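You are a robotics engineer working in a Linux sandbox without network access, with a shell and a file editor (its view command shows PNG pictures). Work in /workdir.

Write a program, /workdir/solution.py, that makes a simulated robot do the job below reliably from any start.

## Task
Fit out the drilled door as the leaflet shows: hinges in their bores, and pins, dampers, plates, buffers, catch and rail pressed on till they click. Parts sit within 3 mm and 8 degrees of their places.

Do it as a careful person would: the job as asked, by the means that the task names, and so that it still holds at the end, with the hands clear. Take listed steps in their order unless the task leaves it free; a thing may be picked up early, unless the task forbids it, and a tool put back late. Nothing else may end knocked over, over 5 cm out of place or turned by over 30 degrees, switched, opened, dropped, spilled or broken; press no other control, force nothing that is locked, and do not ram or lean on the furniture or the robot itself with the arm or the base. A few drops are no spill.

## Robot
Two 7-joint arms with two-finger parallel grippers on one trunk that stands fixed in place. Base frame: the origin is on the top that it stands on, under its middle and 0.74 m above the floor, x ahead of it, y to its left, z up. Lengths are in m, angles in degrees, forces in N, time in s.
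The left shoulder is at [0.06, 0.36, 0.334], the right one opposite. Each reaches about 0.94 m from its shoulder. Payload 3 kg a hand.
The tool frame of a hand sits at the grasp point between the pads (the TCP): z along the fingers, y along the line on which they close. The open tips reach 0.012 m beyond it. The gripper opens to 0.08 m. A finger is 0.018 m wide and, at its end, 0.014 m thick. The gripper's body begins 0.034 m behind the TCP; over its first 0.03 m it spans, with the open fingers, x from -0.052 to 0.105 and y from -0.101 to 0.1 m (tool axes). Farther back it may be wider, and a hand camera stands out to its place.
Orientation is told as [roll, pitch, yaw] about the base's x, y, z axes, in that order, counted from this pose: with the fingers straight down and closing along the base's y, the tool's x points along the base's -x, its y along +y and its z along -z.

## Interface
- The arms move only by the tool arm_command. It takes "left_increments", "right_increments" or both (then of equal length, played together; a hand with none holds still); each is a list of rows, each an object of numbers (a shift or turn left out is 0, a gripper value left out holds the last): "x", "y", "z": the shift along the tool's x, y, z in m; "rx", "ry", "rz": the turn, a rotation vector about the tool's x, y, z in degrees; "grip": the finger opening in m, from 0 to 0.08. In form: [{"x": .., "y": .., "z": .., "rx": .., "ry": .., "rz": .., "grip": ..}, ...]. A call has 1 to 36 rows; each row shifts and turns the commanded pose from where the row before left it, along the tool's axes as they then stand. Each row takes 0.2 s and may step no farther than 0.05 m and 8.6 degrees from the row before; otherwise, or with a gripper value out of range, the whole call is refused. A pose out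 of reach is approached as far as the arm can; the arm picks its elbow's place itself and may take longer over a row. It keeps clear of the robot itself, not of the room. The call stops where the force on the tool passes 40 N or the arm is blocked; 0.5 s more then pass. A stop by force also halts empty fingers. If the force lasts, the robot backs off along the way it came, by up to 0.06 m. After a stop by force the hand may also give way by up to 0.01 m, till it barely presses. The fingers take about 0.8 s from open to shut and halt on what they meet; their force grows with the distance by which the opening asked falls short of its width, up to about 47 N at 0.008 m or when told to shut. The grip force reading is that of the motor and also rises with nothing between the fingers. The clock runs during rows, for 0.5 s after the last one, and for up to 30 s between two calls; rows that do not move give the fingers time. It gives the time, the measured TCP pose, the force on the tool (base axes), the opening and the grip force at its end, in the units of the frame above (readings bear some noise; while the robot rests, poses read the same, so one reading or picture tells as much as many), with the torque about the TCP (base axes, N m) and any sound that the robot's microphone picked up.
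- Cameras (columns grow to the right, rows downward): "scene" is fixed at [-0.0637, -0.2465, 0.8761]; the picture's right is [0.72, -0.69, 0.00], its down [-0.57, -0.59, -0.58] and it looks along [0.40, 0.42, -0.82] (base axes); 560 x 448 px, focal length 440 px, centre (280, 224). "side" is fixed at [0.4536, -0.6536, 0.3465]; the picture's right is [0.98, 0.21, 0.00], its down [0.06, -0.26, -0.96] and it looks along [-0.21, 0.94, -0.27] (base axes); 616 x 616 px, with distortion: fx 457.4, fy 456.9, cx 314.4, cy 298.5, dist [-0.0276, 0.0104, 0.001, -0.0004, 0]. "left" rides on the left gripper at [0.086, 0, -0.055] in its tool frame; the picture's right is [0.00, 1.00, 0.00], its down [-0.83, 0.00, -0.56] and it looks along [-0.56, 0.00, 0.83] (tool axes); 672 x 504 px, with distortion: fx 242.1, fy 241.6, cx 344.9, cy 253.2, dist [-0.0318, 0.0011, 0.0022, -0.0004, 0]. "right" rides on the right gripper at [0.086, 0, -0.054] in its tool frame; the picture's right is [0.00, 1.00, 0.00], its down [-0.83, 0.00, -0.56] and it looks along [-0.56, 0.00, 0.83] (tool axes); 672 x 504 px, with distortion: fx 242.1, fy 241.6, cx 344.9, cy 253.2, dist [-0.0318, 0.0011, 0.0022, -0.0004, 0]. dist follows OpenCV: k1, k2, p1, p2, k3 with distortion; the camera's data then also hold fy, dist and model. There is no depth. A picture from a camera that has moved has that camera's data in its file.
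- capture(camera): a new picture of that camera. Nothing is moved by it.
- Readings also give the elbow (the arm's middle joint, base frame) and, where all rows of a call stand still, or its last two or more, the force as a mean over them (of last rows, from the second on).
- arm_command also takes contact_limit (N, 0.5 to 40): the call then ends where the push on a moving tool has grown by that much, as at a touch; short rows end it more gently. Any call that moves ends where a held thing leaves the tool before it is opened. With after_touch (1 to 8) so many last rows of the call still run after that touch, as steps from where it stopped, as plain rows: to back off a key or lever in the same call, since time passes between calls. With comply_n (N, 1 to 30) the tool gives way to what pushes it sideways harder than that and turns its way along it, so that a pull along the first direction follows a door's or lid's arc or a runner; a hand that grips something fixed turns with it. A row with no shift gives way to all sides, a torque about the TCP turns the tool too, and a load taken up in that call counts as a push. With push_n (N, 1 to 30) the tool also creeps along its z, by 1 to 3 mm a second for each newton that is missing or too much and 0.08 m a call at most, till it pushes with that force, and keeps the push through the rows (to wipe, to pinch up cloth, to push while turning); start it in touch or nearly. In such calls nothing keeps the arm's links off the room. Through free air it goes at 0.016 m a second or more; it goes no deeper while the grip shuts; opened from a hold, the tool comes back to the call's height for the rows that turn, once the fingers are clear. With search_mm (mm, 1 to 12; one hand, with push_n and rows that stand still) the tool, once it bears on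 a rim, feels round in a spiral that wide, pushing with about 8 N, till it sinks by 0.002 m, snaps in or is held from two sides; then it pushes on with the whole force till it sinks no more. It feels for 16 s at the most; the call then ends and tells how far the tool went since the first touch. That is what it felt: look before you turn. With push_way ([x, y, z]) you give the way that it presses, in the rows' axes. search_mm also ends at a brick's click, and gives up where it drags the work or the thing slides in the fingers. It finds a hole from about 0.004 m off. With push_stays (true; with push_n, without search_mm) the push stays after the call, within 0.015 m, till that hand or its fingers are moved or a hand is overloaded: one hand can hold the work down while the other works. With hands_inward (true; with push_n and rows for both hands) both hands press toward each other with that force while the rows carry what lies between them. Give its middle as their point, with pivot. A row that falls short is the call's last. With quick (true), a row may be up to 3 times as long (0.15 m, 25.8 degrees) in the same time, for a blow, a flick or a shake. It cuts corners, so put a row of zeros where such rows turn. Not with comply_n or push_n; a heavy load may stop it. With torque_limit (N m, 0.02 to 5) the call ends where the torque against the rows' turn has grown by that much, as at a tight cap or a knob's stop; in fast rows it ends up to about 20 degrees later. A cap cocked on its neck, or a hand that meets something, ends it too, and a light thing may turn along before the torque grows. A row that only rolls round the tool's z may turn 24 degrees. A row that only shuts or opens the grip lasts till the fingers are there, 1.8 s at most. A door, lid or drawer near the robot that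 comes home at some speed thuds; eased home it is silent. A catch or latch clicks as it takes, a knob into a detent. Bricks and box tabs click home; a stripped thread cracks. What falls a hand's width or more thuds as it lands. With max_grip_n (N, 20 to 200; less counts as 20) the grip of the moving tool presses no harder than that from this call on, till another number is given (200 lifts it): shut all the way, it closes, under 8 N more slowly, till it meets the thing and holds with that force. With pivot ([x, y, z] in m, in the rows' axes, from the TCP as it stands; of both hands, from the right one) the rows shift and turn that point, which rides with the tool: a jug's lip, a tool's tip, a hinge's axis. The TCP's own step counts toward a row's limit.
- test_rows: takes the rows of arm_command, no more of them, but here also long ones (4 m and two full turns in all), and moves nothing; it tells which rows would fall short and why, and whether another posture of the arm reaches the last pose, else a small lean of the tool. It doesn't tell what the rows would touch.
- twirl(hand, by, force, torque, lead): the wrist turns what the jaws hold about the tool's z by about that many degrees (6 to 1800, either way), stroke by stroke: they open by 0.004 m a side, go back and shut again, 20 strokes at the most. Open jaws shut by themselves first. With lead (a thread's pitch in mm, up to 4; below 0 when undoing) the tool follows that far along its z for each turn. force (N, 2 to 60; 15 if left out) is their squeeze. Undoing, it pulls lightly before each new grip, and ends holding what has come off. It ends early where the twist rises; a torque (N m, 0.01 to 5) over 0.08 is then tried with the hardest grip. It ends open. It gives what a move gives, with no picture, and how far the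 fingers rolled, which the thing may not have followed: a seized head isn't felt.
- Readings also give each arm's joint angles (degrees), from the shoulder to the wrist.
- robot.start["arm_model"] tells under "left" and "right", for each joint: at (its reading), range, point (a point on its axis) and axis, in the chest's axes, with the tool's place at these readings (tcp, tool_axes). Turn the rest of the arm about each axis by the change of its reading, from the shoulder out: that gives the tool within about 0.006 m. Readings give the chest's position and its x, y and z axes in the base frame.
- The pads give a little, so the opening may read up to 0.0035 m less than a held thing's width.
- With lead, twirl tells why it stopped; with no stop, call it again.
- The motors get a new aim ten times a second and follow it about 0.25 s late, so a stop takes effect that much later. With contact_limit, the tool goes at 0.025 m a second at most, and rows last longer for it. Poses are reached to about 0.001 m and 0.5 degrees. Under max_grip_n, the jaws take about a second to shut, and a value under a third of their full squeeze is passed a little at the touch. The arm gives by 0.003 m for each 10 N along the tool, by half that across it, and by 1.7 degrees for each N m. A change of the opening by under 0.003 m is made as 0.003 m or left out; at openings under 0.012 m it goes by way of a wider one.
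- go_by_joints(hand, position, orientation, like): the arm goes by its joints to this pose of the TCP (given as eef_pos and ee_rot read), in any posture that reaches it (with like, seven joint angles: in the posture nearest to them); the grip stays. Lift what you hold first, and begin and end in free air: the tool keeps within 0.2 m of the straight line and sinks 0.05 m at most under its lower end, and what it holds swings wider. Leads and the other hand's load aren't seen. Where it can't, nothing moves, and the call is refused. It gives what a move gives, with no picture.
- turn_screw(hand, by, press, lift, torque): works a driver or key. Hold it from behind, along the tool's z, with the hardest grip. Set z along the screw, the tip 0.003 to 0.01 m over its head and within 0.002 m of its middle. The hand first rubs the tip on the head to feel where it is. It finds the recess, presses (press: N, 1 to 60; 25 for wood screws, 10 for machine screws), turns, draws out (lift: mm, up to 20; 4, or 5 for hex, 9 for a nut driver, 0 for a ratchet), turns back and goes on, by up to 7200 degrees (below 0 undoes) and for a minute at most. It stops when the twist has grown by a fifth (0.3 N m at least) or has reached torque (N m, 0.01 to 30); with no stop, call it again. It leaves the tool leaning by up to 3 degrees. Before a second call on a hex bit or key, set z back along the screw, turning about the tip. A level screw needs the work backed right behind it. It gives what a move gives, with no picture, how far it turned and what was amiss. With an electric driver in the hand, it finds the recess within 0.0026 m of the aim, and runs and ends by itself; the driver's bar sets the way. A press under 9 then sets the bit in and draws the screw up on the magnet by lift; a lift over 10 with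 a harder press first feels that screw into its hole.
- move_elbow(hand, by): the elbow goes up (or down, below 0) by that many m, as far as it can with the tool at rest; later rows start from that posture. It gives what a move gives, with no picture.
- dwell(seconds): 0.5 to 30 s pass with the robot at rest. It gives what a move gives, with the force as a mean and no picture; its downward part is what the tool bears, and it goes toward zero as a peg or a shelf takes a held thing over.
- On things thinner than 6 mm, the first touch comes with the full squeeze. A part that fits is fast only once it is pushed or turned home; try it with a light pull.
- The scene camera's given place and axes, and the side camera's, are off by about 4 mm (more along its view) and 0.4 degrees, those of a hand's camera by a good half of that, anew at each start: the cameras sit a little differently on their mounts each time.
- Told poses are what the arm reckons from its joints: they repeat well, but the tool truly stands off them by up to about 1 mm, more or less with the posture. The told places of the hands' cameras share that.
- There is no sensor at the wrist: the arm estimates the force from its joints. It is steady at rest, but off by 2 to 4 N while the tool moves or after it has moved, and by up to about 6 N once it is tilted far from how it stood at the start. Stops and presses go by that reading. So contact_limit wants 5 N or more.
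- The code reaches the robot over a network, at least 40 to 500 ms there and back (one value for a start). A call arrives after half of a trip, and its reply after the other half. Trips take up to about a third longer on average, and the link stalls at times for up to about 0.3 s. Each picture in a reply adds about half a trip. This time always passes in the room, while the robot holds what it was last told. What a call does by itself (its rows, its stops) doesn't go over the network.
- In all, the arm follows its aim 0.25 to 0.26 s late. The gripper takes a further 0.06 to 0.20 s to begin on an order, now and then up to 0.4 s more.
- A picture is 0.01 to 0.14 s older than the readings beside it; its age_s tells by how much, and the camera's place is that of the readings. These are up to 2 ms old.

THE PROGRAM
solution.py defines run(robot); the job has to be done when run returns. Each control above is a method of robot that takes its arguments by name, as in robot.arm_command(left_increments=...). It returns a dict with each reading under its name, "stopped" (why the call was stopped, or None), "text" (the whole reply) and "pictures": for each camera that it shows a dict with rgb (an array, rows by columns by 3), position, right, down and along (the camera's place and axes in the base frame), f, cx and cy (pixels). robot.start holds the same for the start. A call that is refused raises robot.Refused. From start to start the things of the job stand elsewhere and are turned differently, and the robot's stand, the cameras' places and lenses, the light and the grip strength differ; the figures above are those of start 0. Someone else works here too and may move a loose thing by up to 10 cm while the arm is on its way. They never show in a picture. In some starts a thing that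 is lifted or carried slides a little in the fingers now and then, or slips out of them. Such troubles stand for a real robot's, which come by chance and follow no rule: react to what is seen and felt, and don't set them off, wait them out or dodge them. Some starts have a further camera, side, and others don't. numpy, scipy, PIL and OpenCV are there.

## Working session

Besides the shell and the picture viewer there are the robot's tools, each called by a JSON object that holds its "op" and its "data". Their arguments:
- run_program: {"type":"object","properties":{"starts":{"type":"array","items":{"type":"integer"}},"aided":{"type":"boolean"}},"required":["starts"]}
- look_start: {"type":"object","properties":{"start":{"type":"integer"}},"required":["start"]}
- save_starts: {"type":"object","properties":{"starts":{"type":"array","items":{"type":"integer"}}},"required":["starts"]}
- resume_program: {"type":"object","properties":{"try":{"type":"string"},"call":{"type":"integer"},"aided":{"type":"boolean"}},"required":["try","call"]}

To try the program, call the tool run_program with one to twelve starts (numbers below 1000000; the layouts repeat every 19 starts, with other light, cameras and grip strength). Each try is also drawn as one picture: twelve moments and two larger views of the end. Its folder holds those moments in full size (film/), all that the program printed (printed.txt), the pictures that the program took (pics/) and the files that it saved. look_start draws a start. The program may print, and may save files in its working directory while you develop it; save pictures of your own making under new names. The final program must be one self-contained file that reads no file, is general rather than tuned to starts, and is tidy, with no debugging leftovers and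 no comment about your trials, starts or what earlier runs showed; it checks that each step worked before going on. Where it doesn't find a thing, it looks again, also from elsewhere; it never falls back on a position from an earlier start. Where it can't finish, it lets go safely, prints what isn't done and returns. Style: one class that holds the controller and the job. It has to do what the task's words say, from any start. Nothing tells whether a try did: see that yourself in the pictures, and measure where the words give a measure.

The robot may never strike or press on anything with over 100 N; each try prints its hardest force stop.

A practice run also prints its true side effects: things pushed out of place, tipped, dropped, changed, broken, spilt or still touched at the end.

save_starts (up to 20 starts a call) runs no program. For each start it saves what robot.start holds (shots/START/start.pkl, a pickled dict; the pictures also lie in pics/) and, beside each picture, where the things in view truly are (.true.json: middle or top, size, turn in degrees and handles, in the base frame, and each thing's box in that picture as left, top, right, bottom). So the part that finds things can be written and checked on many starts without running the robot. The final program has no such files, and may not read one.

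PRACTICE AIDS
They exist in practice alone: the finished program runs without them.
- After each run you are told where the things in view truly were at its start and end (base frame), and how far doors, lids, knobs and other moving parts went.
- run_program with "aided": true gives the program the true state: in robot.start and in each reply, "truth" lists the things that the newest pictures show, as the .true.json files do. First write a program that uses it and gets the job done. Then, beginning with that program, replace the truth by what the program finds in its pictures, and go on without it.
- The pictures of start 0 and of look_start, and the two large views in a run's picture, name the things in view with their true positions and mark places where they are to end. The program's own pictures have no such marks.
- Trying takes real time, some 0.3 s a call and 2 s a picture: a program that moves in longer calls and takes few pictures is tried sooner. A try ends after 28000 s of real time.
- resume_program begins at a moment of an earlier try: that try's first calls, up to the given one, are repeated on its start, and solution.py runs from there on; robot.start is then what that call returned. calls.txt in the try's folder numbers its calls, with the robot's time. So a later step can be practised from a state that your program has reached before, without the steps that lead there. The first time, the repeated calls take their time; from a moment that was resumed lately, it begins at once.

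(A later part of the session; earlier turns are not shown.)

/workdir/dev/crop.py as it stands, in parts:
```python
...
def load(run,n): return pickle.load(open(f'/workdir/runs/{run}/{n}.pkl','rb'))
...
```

View /workdir/start0/pics/000_scene.png

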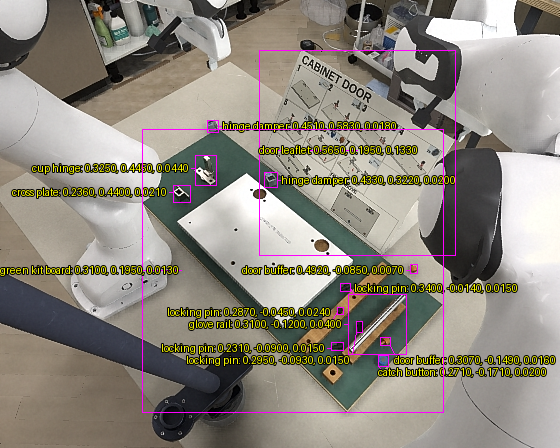

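```bash
cd /workdir; cat solution.py; cat dev/leafrect.py dev/t1.py; ls pics runs/003_start0 runs/005_start2 runs/007_start4 shots/0 shots/0/pics; cat shots/0/pics/000_scene.true.json | head -c 3000
```

```text
import sys; sys.path.insert(0, '/workdir/dev')
from ex import *
def run(robot):
    b = Ex(robot); y0 = 45; b.home(y0); h = 'left'
    b.go(h, tool((439, 300.4, 130), 9), grip=40, quiet=True); b.go(h, tool((439, 300.4, 69), 9), quiet=True); b.grip(h, 0)
    b.lift(h, 90, quiet=True); b.go(h, tool((386.5, y0 + 105, 160), 0), quiet=True); b.go(h, tool((386.5, y0 + 105, 93), 0), quiet=True)
    b.go(h, tool((386.5, y0 + 105, 72), 0), contact_limit=8); b.tell(h, 'cup hinge', 'h1')
    b.grip(h, 40); b.lift(h, 60, quiet=True); b.tell(h, 'cup hinge', 'h3')
    b.go(h, tool((400, 400, 200), 0), quiet=True); b.tell(h, 'cup hinge', 'h4')
    h = 'right'
    G = tool((241, -195, 39), 90, 15) @ frame(p=(0, 0, 0))
    G = tool((241, -195, 31), 90, 15) @ frame(p=(0, 0, -7))
    b.go(h, frame(p=(0, 0, 100)) @ G, grip=26, quiet=True); b.lift(h, -100, quiet=True); b.go(h, G); b.grip(h, 0); b.tell(h, 'locking pin', 'p0')
    b.lift(h, 100); b.tell(h, 'locking pin', 'p1')
    S = frame(p=(371.5 - 241, y0 + 81 + 195, 3.5)) @ G
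    b.go(h, frame(p=(0, 0, 100)) @ S, quiet=True); b.go(h, frame(p=(0, 0, 16)) @ S); b.tell(h, 'locking pin', 'p2')
    b.go(h, frame(p=(0, 0, 6)) @ S, contact_limit=8); b.tell(h, 'locking pin', 'p3')
    b.grip(h, 22); b.tell(h, 'locking pin', 'p4'); b.lift(h, 25, quiet=True); b.tell(h, 'locking pin', 'p5')
    b.grip(h, 0)
    P = tool((371.5, y0 + 81, 38.5), 90, 12) @ frame(p=(-4, 0, -12))
    b.go(h, frame(p=(0, 0, 12)) @ P); b.go(h, frame(p=(0, 0, -5)) @ P, contact_limit=8); b.tell(h, 'locking pin', 'p6')
    for n in (10, 18, 28):
        b.call(h, [{}] * 6, 'push %d' % n, push_n=n); b.tell(h, 'locking pin', 'p7')
    b.lift(h, 60); b.tell(h, 'locking pin', 'p8'); b.tell(h, 'cup hinge', 'h5')
    b.go(h, tool((400, -200, 200), 90), quiet=True)
    h = 'left'
    c = np.array([440, 404, 0]) + RZ(75) @ [6.5, 0, 0]
    b.go(h, tool((c[0], c[1], 140), 75), quiet=True); b.go(h, tool((c[0], c[1], 28), 75), quiet=True); b.grip(h, 0)
    b.lift(h, 110, quiet=True); b.go(h, tool((386.5, y0 + 105, 140), 0), quiet=True); b.go(h, tool((386.5, y0 + 105, 108), 0)); b.tell(h, 'hinge damper', 'd0')
    b.go(h, tool((386.5, y0 + 105, 52), 0), contact_limit=8); b.tell(h, 'hinge damper', 'd1')
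    if b.T(h)[2, 3] > 95: b.call(h, [{}] * 5, 'search', push_n=10, search_mm=4); b.tell(h, 'hinge damper', 'd2')
    for n in (10, 18, 28):
        b.call(h, [{}] * 6, 'push %d' % n, push_n=n); b.tell(h, 'hinge damper', 'd3')
    b.grip(h, 40); b.lift(h, 80); b.tell(h, 'hinge damper', 'd4')
    c = np.array([319, 426, 0]) + RZ(249) @ [-1.5, 0, 0]
    b.go(h, tool((c[0], c[1], 140), 69), quiet=True); b.go(h, tool((c[0], c[1], 30), 69) @ frame(p=(-3, 0, 0)), quiet=True); b.grip(h, 0); b.tell(h, 'cross plate', 'c0')
    b.lift(h, 110, quiet=True)
import pickle, numpy as np, cv2
def proj(p, P):
    d = P - np.array(p['position']); z = d @ np.array(p['along'])
    x = d @ np.array(p['right']) / z; y = d @ np.array(p['down']) / z
    k1,k2,p1,p2,k3 = p.get('dist', np.zeros(5)); r2 = x*x+y*y; g = 1+k1*r2+k2*r2*r2+k3*r2**3
    xd = x*g+2*p1*x*y+p2*(r2+2*x*x); yd = y*g+p1*(r2+2*y*y)+2*p2*x*y
    return p['f']*xd+p['cx'], p.get('fy',p['f'])*yd+p['cy']
if __name__=='__main__':
    ims=[]
    for i in range(8):
        p=pickle.load(open(f'runs/003_start0/leaf{i}.pkl','rb'))['pic']
        ims.append(p['rgb'][::-1,::-1,::-1][80:])
    cv2.imwrite('pics/leaf.png',np.vstack([np.hstack(ims[2::-1]),np.hstack(ims[3:6])]))
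import sys; sys.path.insert(0,'/workdir/dev')
from vis0 import *
from crop import load
from base import rpy
def top(v,z,x0,x1,y0,y1,S,grid=10):
    X,Y=np.meshgrid(np.arange(x1,x0,-1/S),np.arange(y1,y0,-1/S),indexing='ij')
    im=cv2.remap(np.ascontiguousarray(v.rgb[...,::-1]),project(v,np.stack([X,Y,X*0+z],-1)).astype('f4'),None,cv2.INTER_CUBIC)
    if grid:
      for x in range(int(x0),int(x1),grid): cv2.line(im,(0,int((x1-x)*S)),(12,int((x1-x)*S)),(0,0,255)); cv2.putText(im,str(x),(14,int((x1-x)*S)+4),0,.35,(0,255,255))
      for y in range(int(y0),int(y1),grid): cv2.line(im,(int((y1-y)*S),0),(int((y1-y)*S),12),(0,0,255)); cv2.putText(im,str(y),(int((y1-y)*S)-14,24),0,.35,(0,255,255))
    return im
if __name__=='__main__':
  v=view(load('003_start0','rack')['pic'])
  a=top(v,25,150,470,-200,30,3.4)
  v=view(load('004_start0','g4')['pic']); R=rpy(0,0,-60)
  g=cv2.resize(v.rgb[230:480,190:440,::-1],(1088,1088),interpolation=cv2.INTER_CUBIC)
  for P in [[(x,y,z) for x in (-52,-28) for y in (-20,20) for z in (-39,-80)],[(x,y,-34) for x in (-18,18) for y in (-95,95)]]:
    for u in project(v,np.array(P)@R.T+[390,-330,170]): cv2.circle(g,tuple(int(k) for k in (u-[190,230]+.5)*1088/250),3,(0,0,255),-1)
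  cv2.imwrite('pics/a.png',np.hstack([a[:1088],g]))
pics:
a.png
leaf.png
m0.png
m1.png

runs/003_start0:
calls.txt
door.pkl
film
film.png
hinge.pkl
leaf0.pkl
leaf1.pkl
leaf2.pkl
leaf3.pkl
leaf4.pkl
leaf5.pkl
leaf6.pkl
leaf7.pkl
pics
printed.txt
rack.pkl
side.pkl
solution.py

runs/005_start2:
buf0.pkl
buf1.pkl
cal0.pkl
cal1.pkl
cal2.pkl
cal3.pkl
cal4.pkl
cal5.pkl
cal6.pkl
cal7.pkl
cal8.pkl
calls.txt
catch0.pkl
catch1.pkl
catch2.pkl
catch3.pkl
damp0.pkl
damp1.pkl
damp2.pkl
damp3.pkl
damp4.pkl
film
film.png
hinge0.pkl
hinge1.pkl
hinge2.pkl
hinge3.pkl
hinge4.pkl
pics
pin0.pkl
pin1.pkl
plate0.pkl
plate1.pkl
plate2.pkl
plate3.pkl
plate4.pkl
printed.txt
solution.py

runs/007_start4:
c0.pkl
calls.txt
d0.pkl
d1.pkl
d2.pkl
d3.pkl
d4.pkl
film
film.png
h1.pkl
h3.pkl
h4.pkl
h5.pkl
p0.pkl
p1.pkl
p2.pkl
p3.pkl
p4.pkl
p5.pkl
p6.pkl
p7.pkl
p8.pkl
pics
printed.txt
solution.py

shots/0:
pics
start.pkl

shots/0/pics:
000_left.json
000_left.png
000_left.true.json
000_right.json
000_right.png
000_right.true.json
000_scene.json
000_scene.png
000_scene.true.json
000_side.json
000_side.png
000_side.true.json
{"time_s": 0.0, "things": [{"name": "cup hinge", "centre": [0.205, 0.635, 0.016], "size": [0.066, 0.034, 0.07], "yaw": 27.0, "tilt": 92, "foot_top_z": [-0.002, 0.035]}, {"name": "cup hinge", "centre": [0.325, 0.445, 0.044], "size": [0.066, 0.034, 0.07], "yaw": -90.0, "tilt": 0, "foot_top_z": [0.009, 0.079], "box": [195, 155, 216, 185]}, {"name": "hinge damper", "centre": [0.451, 0.583, 0.018], "size": [0.022, 0.031, 0.022], "yaw": -39.0, "tilt": 23, "foot_top_z": [0.0, 0.035], "box": [207, 120, 218, 132]}, {"name": "cross plate", "centre": [0.236, 0.44, 0.021], "size": [0.052, 0.021, 0.024], "yaw": -90.0, "tilt": 0, "foot_top_z": [0.009, 0.033], "box": [173, 185, 190, 202]}, {"name": "hinge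 damper", "centre": [0.433, 0.322, 0.02], "size": [0.022, 0.031, 0.022], "yaw": 163.0, "tilt": 0, "foot_top_z": [0.009, 0.031], "box": [264, 172, 277, 187]}, {"name": "cross plate", "centre": [0.13, 0.549, 0.01], "size": [0.052, 0.021, 0.024], "yaw": 106.0, "tilt": 90, "foot_top_z": [0.0, 0.021]}, {"name": "locking pin", "centre": [0.231, -0.09, 0.015], "size": [0.012, 0.012, 0.022], "yaw": 60.0, "tilt": 90, "foot_top_z": [0.008, 0.022], "box": [331, 342, 343, 350]}, {"name": "locking pin", "centre": [0.34, -0.014, 0.015], "size": [0.012, 0.012, 0.022], "yaw": 76.0, "tilt": 90, "foot_top_z": [0.008, 0.022], "box": [340, 283, 350, 291]}, {"name": "locking pin", "centre": [0.287, -0.045, 0.024], "size": [0.012, 0.012, 0.022], "yaw": -90.0, "tilt": 0, "foot_top_z": [0.013, 0.035], "box": [337, 307, 343, 314]}, {"name": "locking pin", "centre": [0.295, -0.093, 0.015], "size": [0.012, 0.012, 0.022], "yaw": 136.0, "tilt": 90, "foot_top_z": [0.008, 0.022], "box": [356, 321, 362, 332]}, {"name": "door buffer", "centre": [0.307, -0.149, 0.016], "size": [0.014, 0.014, 0.02], "yaw": 79.0, "tilt": 90, "foot_top_z": [0.008, 0.025], "box": [380, 337, 390, 345]}, {"name": "door buffer", "centre": [0.492, -0.085, 0.007], "size": [0.014, 0.014, 0.02], "yaw": -121.0, "tilt": 90, "foot_top_z": [0.0, 0.014], "box": [410, 264, 417, 273]}, {"name": "catch button", "centre": [0.271, -0.171, 0.02], "size": [0.018, 0.018, 0.022], "yaw": -100.0, "tilt": 0, "foot_top_z": [0.009, 0.031], "box": [378, 355, 388, 366]}, {"name": "glove rail", "centre": [0.31, -0.12, 0.04], "size": [0.164, 0.012, 0.051], "yaw": 0.0, "tilt": 0, "foot_top_z": [0.014, 0.065], "box": [348, 294, 406, 354]}, {"name": "door leaflet", "centre": [0.565, 0.195, 0.133], "size": [0.42, 0.193, 0.265], "yaw": -90.0, "tilt": 0, "foot_top_z":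 [0.0, 0.265], "box": [259, 50, 455, 255]}, {"name": "green kit board", "centre": [0.31, 0.195, 0.013], "size": [0.76, 0.31, 0.025], "yaw": -90.0, "tilt": 0, "foot_top_z": [0.0, 0.025], "box": [142, 129, 443, 412]}]}
```

```bash
cd /workdir; cat > dev/lay.py <<'E'
import json,glob,numpy as np
def layout(s):
    best={}
    L=[]
    for f in glob.glob(f'/workdir/shots/{s}/pics/*.true.json'):
        for t in json.load(open(f))['things']:
            if not any(t['name']==u['name'] and np.allclose(t['centre'],u['centre'],atol=.002) for u in L): L.append(t)
    return L
if __name__=='__main__':
  for s in range(19):
    L=layout(s); y0=[t for t in L if t['name']=='green kit board'][0]['centre'][1]*1000
    print('==',s,'y0',y0)
    for n in ('cup hinge','hinge damper','cross plate','locking pin','door buffer','catch button','door leaflet'):
        print('   ',n[:12].ljust(12),' | '.join('%4d %4d %2d y%4d t%3d'%(*np.round(np.array(t['centre'])*1000),t['yaw'],t['tilt']) for t in L if t['name']==n))
E
python dev/lay.py
```

```text
== 0 y0 195.0
    cup hinge     205  635 16 y  27 t 92 |  325  445 44 y -90 t  0
    hinge damper  451  583 18 y -39 t 23 |  433  322 20 y 163 t  0
    cross plate   236  440 21 y -90 t  0 |  130  549 10 y 106 t 90
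    locking pin   231  -90 15 y  60 t 90 |  340  -14 15 y  76 t 90 |  287  -45 24 y -90 t  0 |  295  -93 15 y 136 t 90
    door buffer   307 -149 16 y  79 t 90 |  492  -85  7 y-121 t 90
    catch button  271 -171 20 y-100 t  0
    door leaflet  565  195 133 y -90 t  0
== 1 y0 195.0
    cup hinge     406  508 44 y 116 t  0 |  325  445 44 y -90 t  0
    hinge damper  309  544 20 y 105 t  0 |  378  643 11 y  23 t  0
    cross plate   236  440 21 y -90 t  0 |  115  614 12 y 144 t  0
    locking pin   195  -45 24 y -90 t  0 |  204  -79 15 y  32 t 90 |  262  -87 15 y  22 t 90 |  321   -9 15 y  60 t 90
    door buffer   438    3 16 y 154 t 90 |  256 -156 16 y  67 t 90
    catch button  101 -179  9 y  95 t 90
    door leaflet  579  187 133 y -92 t  0Traceback (most recent call last):
  File "/workdir/dev/lay.py", line 11, in <module>
    L=layout(s); y0=[t for t in L if t['name']=='green kit board'][0]['centre'][1]*1000
                    ~~~~~~~~~~~~~~~~~~~~~~~~~~~~~~~~~~~~~~~~~~~~~~^^^
IndexError: list index out of range
```

View /workdir/pics/leaf.png

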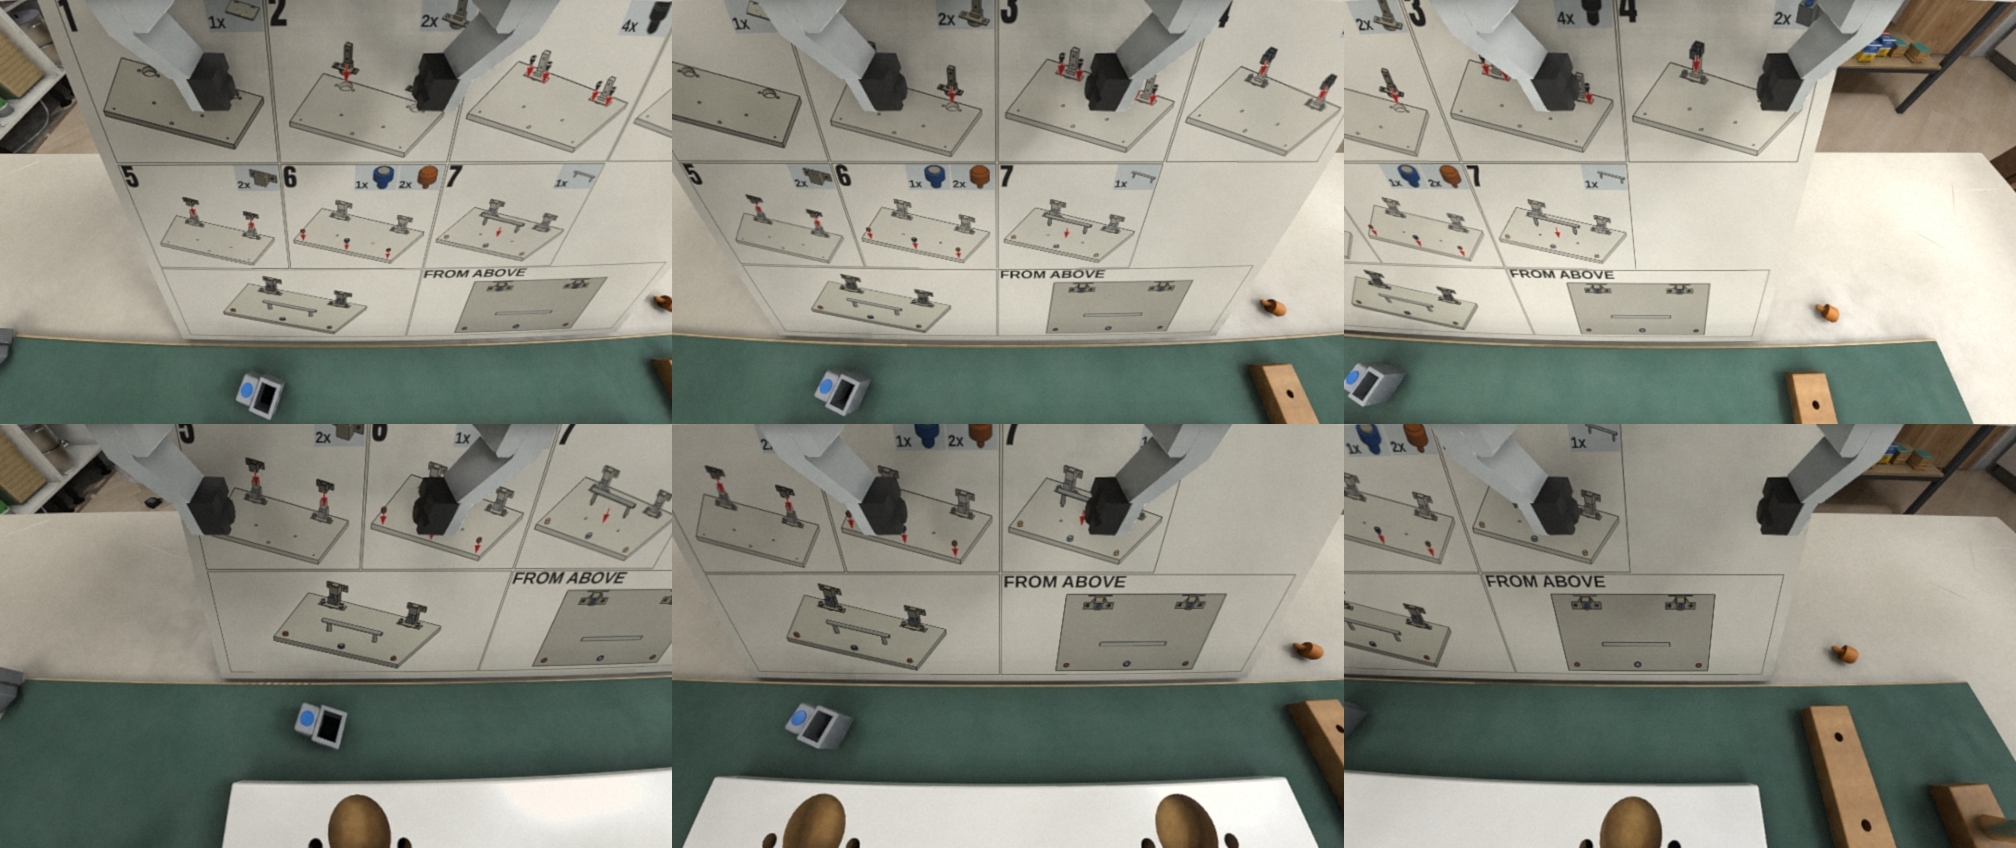

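```bash
cd /workdir; sed -i "s/y0=\[t for t in L if t\['name'\]=='green kit board'\]\[0\]\['centre'\]\[1\]\*1000/y0=[t for t in L if t['name']=='glove rail'][0]['centre'][1]*1000+315/" dev/lay.py; python dev/lay.py; python - <<'E'
import sys; sys.path.insert(0,'/workdir/dev')
from lay import *
print(set(t['name'] for s in range(19) for t in layout(s)))
E
```

```text
== 0 y0 195.0
    cup hinge     205  635 16 y  27 t 92 |  325  445 44 y -90 t  0
    hinge damper  451  583 18 y -39 t 23 |  433  322 20 y 163 t  0
    cross plate   236  440 21 y -90 t  0 |  130  549 10 y 106 t 90
    locking pin   231  -90 15 y  60 t 90 |  340  -14 15 y  76 t 90 |  287  -45 24 y -90 t  0 |  295  -93 15 y 136 t 90
    door buffer   307 -149 16 y  79 t 90 |  492  -85  7 y-121 t 90
    catch button  271 -171 20 y-100 t  0
    door leaflet  565  195 133 y -90 t  0
== 1 y0 195.0
    cup hinge     406  508 44 y 116 t  0 |  325  445 44 y -90 t  0
    hinge damper  309  544 20 y 105 t  0 |  378  643 11 y  23 t  0
    cross plate   236  440 21 y -90 t  0 |  115  614 12 y 144 t  0
    locking pin   195  -45 24 y -90 t  0 |  204  -79 15 y  32 t 90 |  262  -87 15 y  22 t 90 |  321   -9 15 y  60 t 90
    door buffer   438    3 16 y 154 t 90 |  256 -156 16 y  67 t 90
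    catch button  101 -179  9 y  95 t 90
    door leaflet  579  187 133 y -92 t  0
== 2 y0 -5.0
    cup hinge     484  429 35 y 140 t  0 |  358  231 44 y  98 t  0
    hinge damper  346  449 11 y 136 t  0 |  359  365 20 y-141 t  0
    cross plate   242  279 21 y  21 t  0 |  460  281 21 y  61 t  0
    locking pin   315 -280 15 y -91 t 90 |  331 -215 15 y -92 t 90 |  206 -287 15 y 167 t 90 |  275 -292 15 y-118 t 90
    door buffer   438  -47 16 y-105 t 90 |  421 -286 16 y 166 t 90
    catch button  332 -397 11 y  89 t  0
    door leaflet  571  -14 133 y -90 t  0
== 3 y0 -105.0
    cup hinge     305  364 35 y  69 t  0 |  325  145 44 y -90 t  0
    hinge damper  503  346 11 y -67 t  0 |  411  218 20 y  32 t  0
    cross plate   236  140 21 y -90 t  0 |  221  245 21 y-166 t  0
    locking pin   352 -313 15 y -83 t 90 |  321 -378 15 y-115 t 90 |  207 -381 15 y 157 t 90 |  333 -345 24 y -90 t  0
    door buffer   487 -368  7 y-150 t 90 |  289 -518 10 y  19 t180
    catch button  367 -494 11 y   9 t  0
    door leaflet  581  -99 133 y -91 t  0
== 4 y0 45.0
    cup hinge     430  299 44 y -81 t  0 |  325  295 44 y -90 t  0
    hinge damper  440  404 20 y -15 t  0 |  362  480 11 y-127 t  0
    cross plate   250  319 21 y -18 t  0 |  319  426 21 y 159 t  0
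    locking pin   136 -248  6 y  93 t 90 |  241 -195 24 y -90 t  0 |  258 -229 15 y-118 t 90 |  320 -242 15 y  14 t 90
    door buffer   383 -299 16 y-136 t 90 |  273 -319 16 y -29 t 90
    catch button  218 -314 20 y 174 t  0
    door leaflet  583   71 133 y -91 t  0
== 5 y0 195.0
    cup hinge     211  521 44 y -74 t  0 |  327  482 44 y  89 t  0
    hinge damper  574  454 11 y -99 t  0 |  274  641 11 y 169 t  0
    cross plate   236  440 21 y -90 t  0 |  447  569 21 y -76 t  0
    locking pin   342  -74 15 y 124 t 90 |  326  -20 15 y  26 t 90 |  184  -72 15 y  98 t 90 |  141 -101  6 y-141 t 90
    door buffer   385 -173 16 y 165 t 90 |  437 -148 16 y  84 t 90
    catch button  326 -200 11 y 151 t  0
    door leaflet  576  205 133 y -92 t  0
== 6 y0 95.0
    cup hinge     405  538 16 y -14 t 92 |  325  345 44 y -90 t  0
    hinge damper  513  381 11 y 145 t  0 |  270  403 20 y 114 t  0
    cross plate   236  340 21 y -90 t  0 |  226  488 17 y -75 t 19
    locking pin   328 -173 15 y  74 t 90 |  176 -188 15 y-169 t 90 |  287 -145 24 y -90 t  0 |  238 -186 15 y  52 t 90
    door buffer   525 -140  7 y 159 t 90 |  431   30 16 y  43 t 90
    catch button  188 -253 20 y 134 t  0
    door leaflet  587  126 133 y -90 t  0
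== 7 y0 45.0
    cup hinge     404  327 44 y  18 t  0 |  325  295 44 y -90 t  0
    hinge damper  243  498 11 y-132 t  0 |  462  422 20 y -67 t  0
    cross plate   236  290 21 y -90 t  0 |  278  361 21 y -23 t  0
    locking pin   195 -195 24 y -90 t  0 |  223 -236 15 y  18 t 90 |  258 -243 15 y  80 t 90 |  352 -169 15 y  -7 t 90
    door buffer   350 -313 16 y  38 t 90 |  487 -211  7 y-129 t 90
    catch button  398 -312 20 y-179 t  0
    door leaflet  576   57 133 y -89 t  0
== 8 y0 95.0
    cup hinge     383  437 44 y  33 t  0 |  325  345 44 y -90 t  0
    hinge damper  434  265 20 y -25 t  0 |  258  534 11 y  84 t  0
    cross plate   236  340 21 y -90 t  0 |  210  454 21 y-123 t  0
    locking pin   164 -190 15 y 173 t 90 |  234 -181 15 y  34 t 90 |  325 -117 15 y-174 t 90
    door buffer   432   -7 16 y -20 t 90 |  275 -277 16 y-159 t 90
    catch button  351 -307 11 y  56 t  0
    door leaflet  587   91 133 y -90 t  0
== 9 y0 195.0
    cup hinge     198  598 38 y 166 t 19 |  340  444 44 y -86 t  0
    hinge damper  454  473 20 y 126 t  0 |  434  527 20 y -47 t  0
    cross plate   236  440 21 y -90 t  0 |  353  669 12 y  48 t  0
    locking pin   235  -88 15 y 143 t 90 |  241  -45 24 y -90 t  0 |  338   -4 15 y  50 t 90 |  345  -79 15 y  99 t 90
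    door buffer   290 -234  7 y 167 t 90 |  142 -133  7 y 113 t 90
    catch button  420 -165 20 y 161 t  0
    door leaflet  565  195 133 y -90 t  0
== 10 y0 95.0
    cup hinge     375  514 35 y  60 t  0 |  325  345 44 y -90 t  0
    hinge damper  200  422 20 y  31 t  0 |  101  506 11 y 104 t  0
    cross plate   236  340 21 y -90 t  0 |  400  365 21 y-127 t  0
    locking pin   177 -173 15 y  -9 t 90 |  351 -118 15 y -67 t 90 |  208 -174 15 y -51 t 90 |  324 -168 15 y  -9 t 90
    door buffer   453 -170 16 y-166 t 90 |  504 -207  7 y 158 t 90
    catch button  439  -93 20 y 108 t  0
    door leaflet  572  110 133 y -92 t  0
== 11 y0 195.0
    cup hinge     390  564 44 y -12 t  0 |  325  445 44 y -90 t  0
    hinge damper  325  598 11 y 173 t 90 |  127  534 11 y-100 t 90
    cross plate   222  482 21 y 107 t  0 |  229  573 21 y  50 t  0
    locking pin   195  -45 24 y -90 t  0 |  164  -88 15 y  64 t 90 |  287  -45 24 y -90 t  0 |  271  -88 15 y  65 t 90
    door buffer   271 -165 16 y 172 t 90 |  449  -75 16 y  85 t 90
    catch button  156 -178 20 y -30 t  0
    door leaflet  565  195 133 y -90 t  0
== 12 y0 95.0
    cup hinge     322  498 38 y 146 t 19 |  322  373 44 y  -5 t  0
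    hinge damper  495  428 11 y  93 t 90 |  487  513 11 y  -8 t  0
    cross plate   236  340 21 y -90 t  0 |  409  365 21 y  23 t  0
    locking pin   235 -190 15 y 120 t 90 |  159 -173 15 y  21 t 90 |  309 -179 15 y  25 t 90 |  201 -175 15 y  36 t 90
    door buffer   158 -269 16 y  58 t 90 |  481 -221 10 y  34 t180
    catch button  478 -176 11 y -46 t  0
    door leaflet  576   93 133 y -89 t  0
== 13 y0 195.0
    cup hinge     188  564 44 y-162 t  0 |  325  445 44 y -90 t  0
    hinge damper  366  508 20 y -76 t  0 |  473  504 17 y-104 t 24
    cross plate   236  440 21 y -90 t  0 |  485  618 12 y 167 t  0
    locking pin   348  -18 15 y -82 t 90 |   63   68  6 y -69 t 90 |  287  -45 24 y -90 t  0 |  349  -78 15 y 154 t 90
    door buffer   441  114 16 y 131 t 90 |  405  -84 16 y  82 t 90
    catch button  148 -143 11 y  52 t  0
    door leaflet  565  195 133 y -90 t  0
== 14 y0 95.0
    cup hinge     298  512 16 y  60 t 92 |  340  350 44 y-116 t  0
    hinge damper  287  423 20 y  66 t  0 |  274  487 16 y-157 t 20
    cross plate   236  340 21 y -90 t  0 |  461  378 21 y -87 t  0
    locking pin   273 -174 15 y  -9 t 90 |  302 -174 15 y 150 t 90 |  240 -184 15 y 126 t 90 |  330 -170 15 y  93 t 90
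    door buffer   443 -118 16 y-154 t 90 |  343 -262 16 y-171 t 90
    catch button  200 -281 20 y  34 t  0
    door leaflet  573   72 133 y -88 t  0
== 15 y0 95.0
    cup hinge     385  535 35 y -35 t  0 |  325  345 44 y -90 t  0
    hinge damper  149  449 18 y -48 t 31 |  505  361 11 y 107 t  0
    cross plate   222  383 21 y 121 t  0 |  245  476 21 y-137 t  0
    locking pin   224 -172 15 y 127 t 90 |  292 -174 15 y 170 t 90 |  287 -145 24 y -90 t  0 |  343 -190 15 y 101 t 90
    door buffer   508 -152  7 y  42 t 90 |  425  -42 16 y 124 t 90
    catch button  261 -278 20 y -55 t  0
    door leaflet  583   97 133 y -90 t  0
== 16 y0 95.0
    cup hinge     528  485 16 y -74 t 92 |  325  345 44 y -90 t  0
    hinge damper  402  337 20 y-108 t  0 |  203  464 20 y -97 t  0
    cross plate   236  340 21 y -90 t  0 |  264  449 21 y 127 t  0
    locking pin   195 -145 24 y -90 t  0 |  332 -118 15 y   6 t 90 |  287 -145 24 y -90 t  0 |  196 -184 15 y  36 t 90
    door buffer   210 -311  7 y -51 t 90 |  338 -280 16 y 127 t 90
    catch button  127 -249 11 y  18 t  0
    door leaflet  577  106 133 y -92 t  0
== 17 y0 95.0
    cup hinge     520  372 35 y-180 t  0 |  347  378 44 y  91 t  0
    hinge damper  298  519 11 y-164 t  0 |  219  501 11 y-151 t 90
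    cross plate   236  340 21 y -90 t  0 |  147  486 10 y  32 t 90
    locking pin   345 -109 15 y 117 t 90 |  206 -178 15 y  38 t 90 |  242 -180 15 y 105 t 90 |  131 -189  6 y  32 t 90
    door buffer   346 -314  7 y 165 t 90 |  297 -318  7 y  31 t 90
    catch button  231 -291 11 y-132 t  0
    door leaflet  565   95 133 y -90 t  0
== 18 y0 95.0
    cup hinge     511  430 35 y  27 t  0 |  336  374 44 y  82 t  0
    hinge damper  311  487 16 y-170 t 24 |  349  537 11 y  80 t  0
    cross plate   236  340 21 y -90 t  0 |  209  432 21 y -52 t  0
    locking pin   187 -175 15 y-164 t 90 |  226 -182 15 y 164 t 90 |  259 -191 15 y-140 t 90 |  336 -170 15 y 118 t 90
    door buffer   281 -286 16 y -31 t 90 |  329 -296  7 y -86 t 90
    catch button  429 -239 20 y -27 t  0
    door leaflet  577  104 133 y -89 t  0
{'door buffer', 'glove rail', 'catch button', 'cross plate', 'locking pin', 'drilled door', 'cup hinge', 'green kit board', 'hinge damper', 'door leaflet'}
```

View /workdir/pics/m0.png

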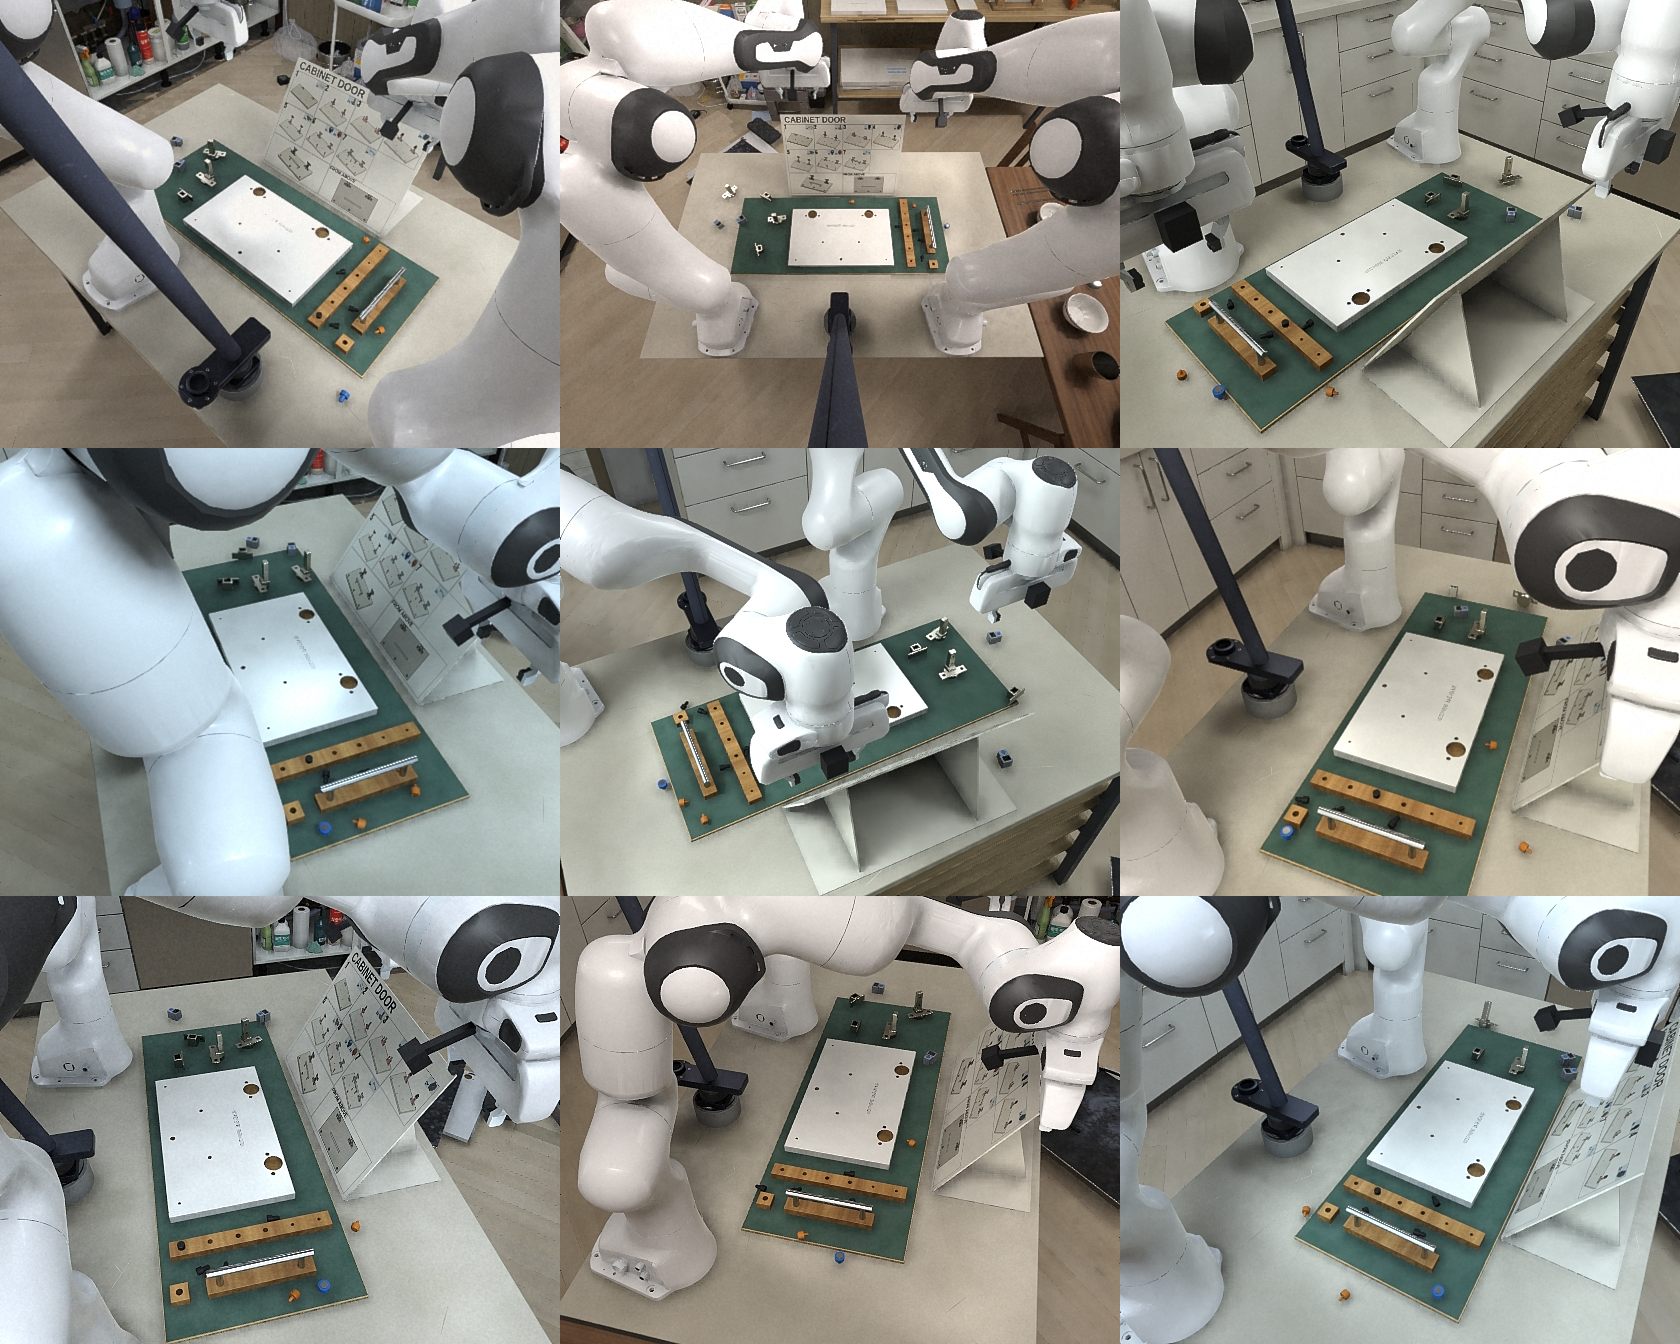

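```bash
cd /workdir; python - <<'E'
import pickle,numpy as np
np.set_printoptions(precision=4,suppress=True,linewidth=150)
for s in (0,3,7):
    d=pickle.load(open(f'shots/{s}/start.pkl','rb'))
    print(d['chest position'],d['chest axes'])
    for h in ('left','right'):
        if s==0:
            for k,v in d['arm_model'][h].items(): print(h,k,np.array(v).tolist())
        print(np.array(d['arm_model'][h]['point'][1]))
print(d.keys())
E
```

```text
[0.0003, 0.0001, 0.3339] [[1.0, 0.0, 0.0], [0.0, 1.0, 0.0], [0.0, 0.0, 1.0]]
left at [-26.81, -25.98, 2.08, 151.03, 1.13, 54.97, -25.62]
left range [[-164.0, 164.0], [-99.0, 99.0], [-164.0, 164.0], [6.0, 174.0], [-164.0, 164.0], [-33.0, 179.0], [-209.0, 119.0]]
left point [[0.06, 0.36, 0.0], [0.06, 0.36, 0.0], [-0.0635, 0.2976, 0.2841], [0.004, 0.3283, 0.3202], [0.3309, 0.483, 0.1672], [0.3309, 0.483, 0.1672], [0.4103, 0.521, 0.0601]]
left axis [[0.0, 0.0, -1.0], [-0.451, 0.8925, 0.0], [0.3909, 0.1976, -0.899], [-0.4215, 0.9067, 0.0159], [-0.7384, -0.3534, 0.5744], [-0.4319, 0.9019, -0.0002], [0.0003, 0.0004, 1.0]]
left slides [False, False, False, False, False, False, False]
left tcp [0.4102, 0.5209, -0.0399]
left tool_axes [[-1.0, 0.0006, 0.0003], [0.0006, 1.0, -0.0004], [-0.0003, -0.0004, -1.0]]
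[0.06 0.36 0.  ]
right at [29.58, 31.12, 5.68, 84.72, -3.26, 64.31, 35.88]
right range [[-164.0, 164.0], [-99.0, 99.0], [-164.0, 164.0], [6.0, 174.0], [-164.0, 164.0], [-33.0, 179.0], [-209.0, 119.0]]
right point [[0.06, -0.36, 0.0], [0.06, -0.36, 0.0], [0.2021, -0.2794, 0.2705], [0.2591, -0.2376, 0.2281], [0.5713, -0.0177, 0.1359], [0.5713, -0.0177, 0.1359], [0.6426, 0.0339, 0.029]]
right axis [[0.0, 0.0, 1.0], [-0.4936, 0.8697, 0.0], [0.4495, 0.2552, 0.856], [-0.565, 0.8235, 0.0512], [0.7304, 0.528, -0.4333], [-0.5859, 0.8104, -0.0001], [0.0002, 0.0, -1.0]]
right slides [False, False, False, False, False, False, False]
right tcp [0.6426, 0.0339, -0.071]
right tool_axes [[-1.0, 0.0003, -0.0002], [0.0003, 1.0, 0.0], [0.0002, 0.0, -1.0]]
[ 0.06 -0.36  0.  ]
[0.0, 0.0003, 0.334] [[1.0, 0.0, 0.0], [0.0, 1.0, 0.0], [0.0, 0.0, 1.0]]
[0.06 0.36 0.  ]
[ 0.06 -0.36  0.  ]
[0.0, -0.0, 0.3341] [[1.0, 0.0, 0.0], [0.0, 1.0, 0.0], [0.0, 0.0, 1.0]]
[0.06 0.36 0.  ]
[ 0.06 -0.36  0.  ]
dict_keys(['stopped', 'text', 'time', 'left_eef_pos', 'left_ee_rot', 'left_contact_force', 'left_moment', 'left_finger_gap', 'left_gripper_force', 'left_joint angles', 'left_elbow', 'right_eef_pos', 'right_ee_rot', 'right_contact_force', 'right_moment', 'right_finger_gap', 'right_gripper_force', 'right_joint angles', 'right_elbow', 'chest position', 'chest axes', 'pictures', 'arm_model'])
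```

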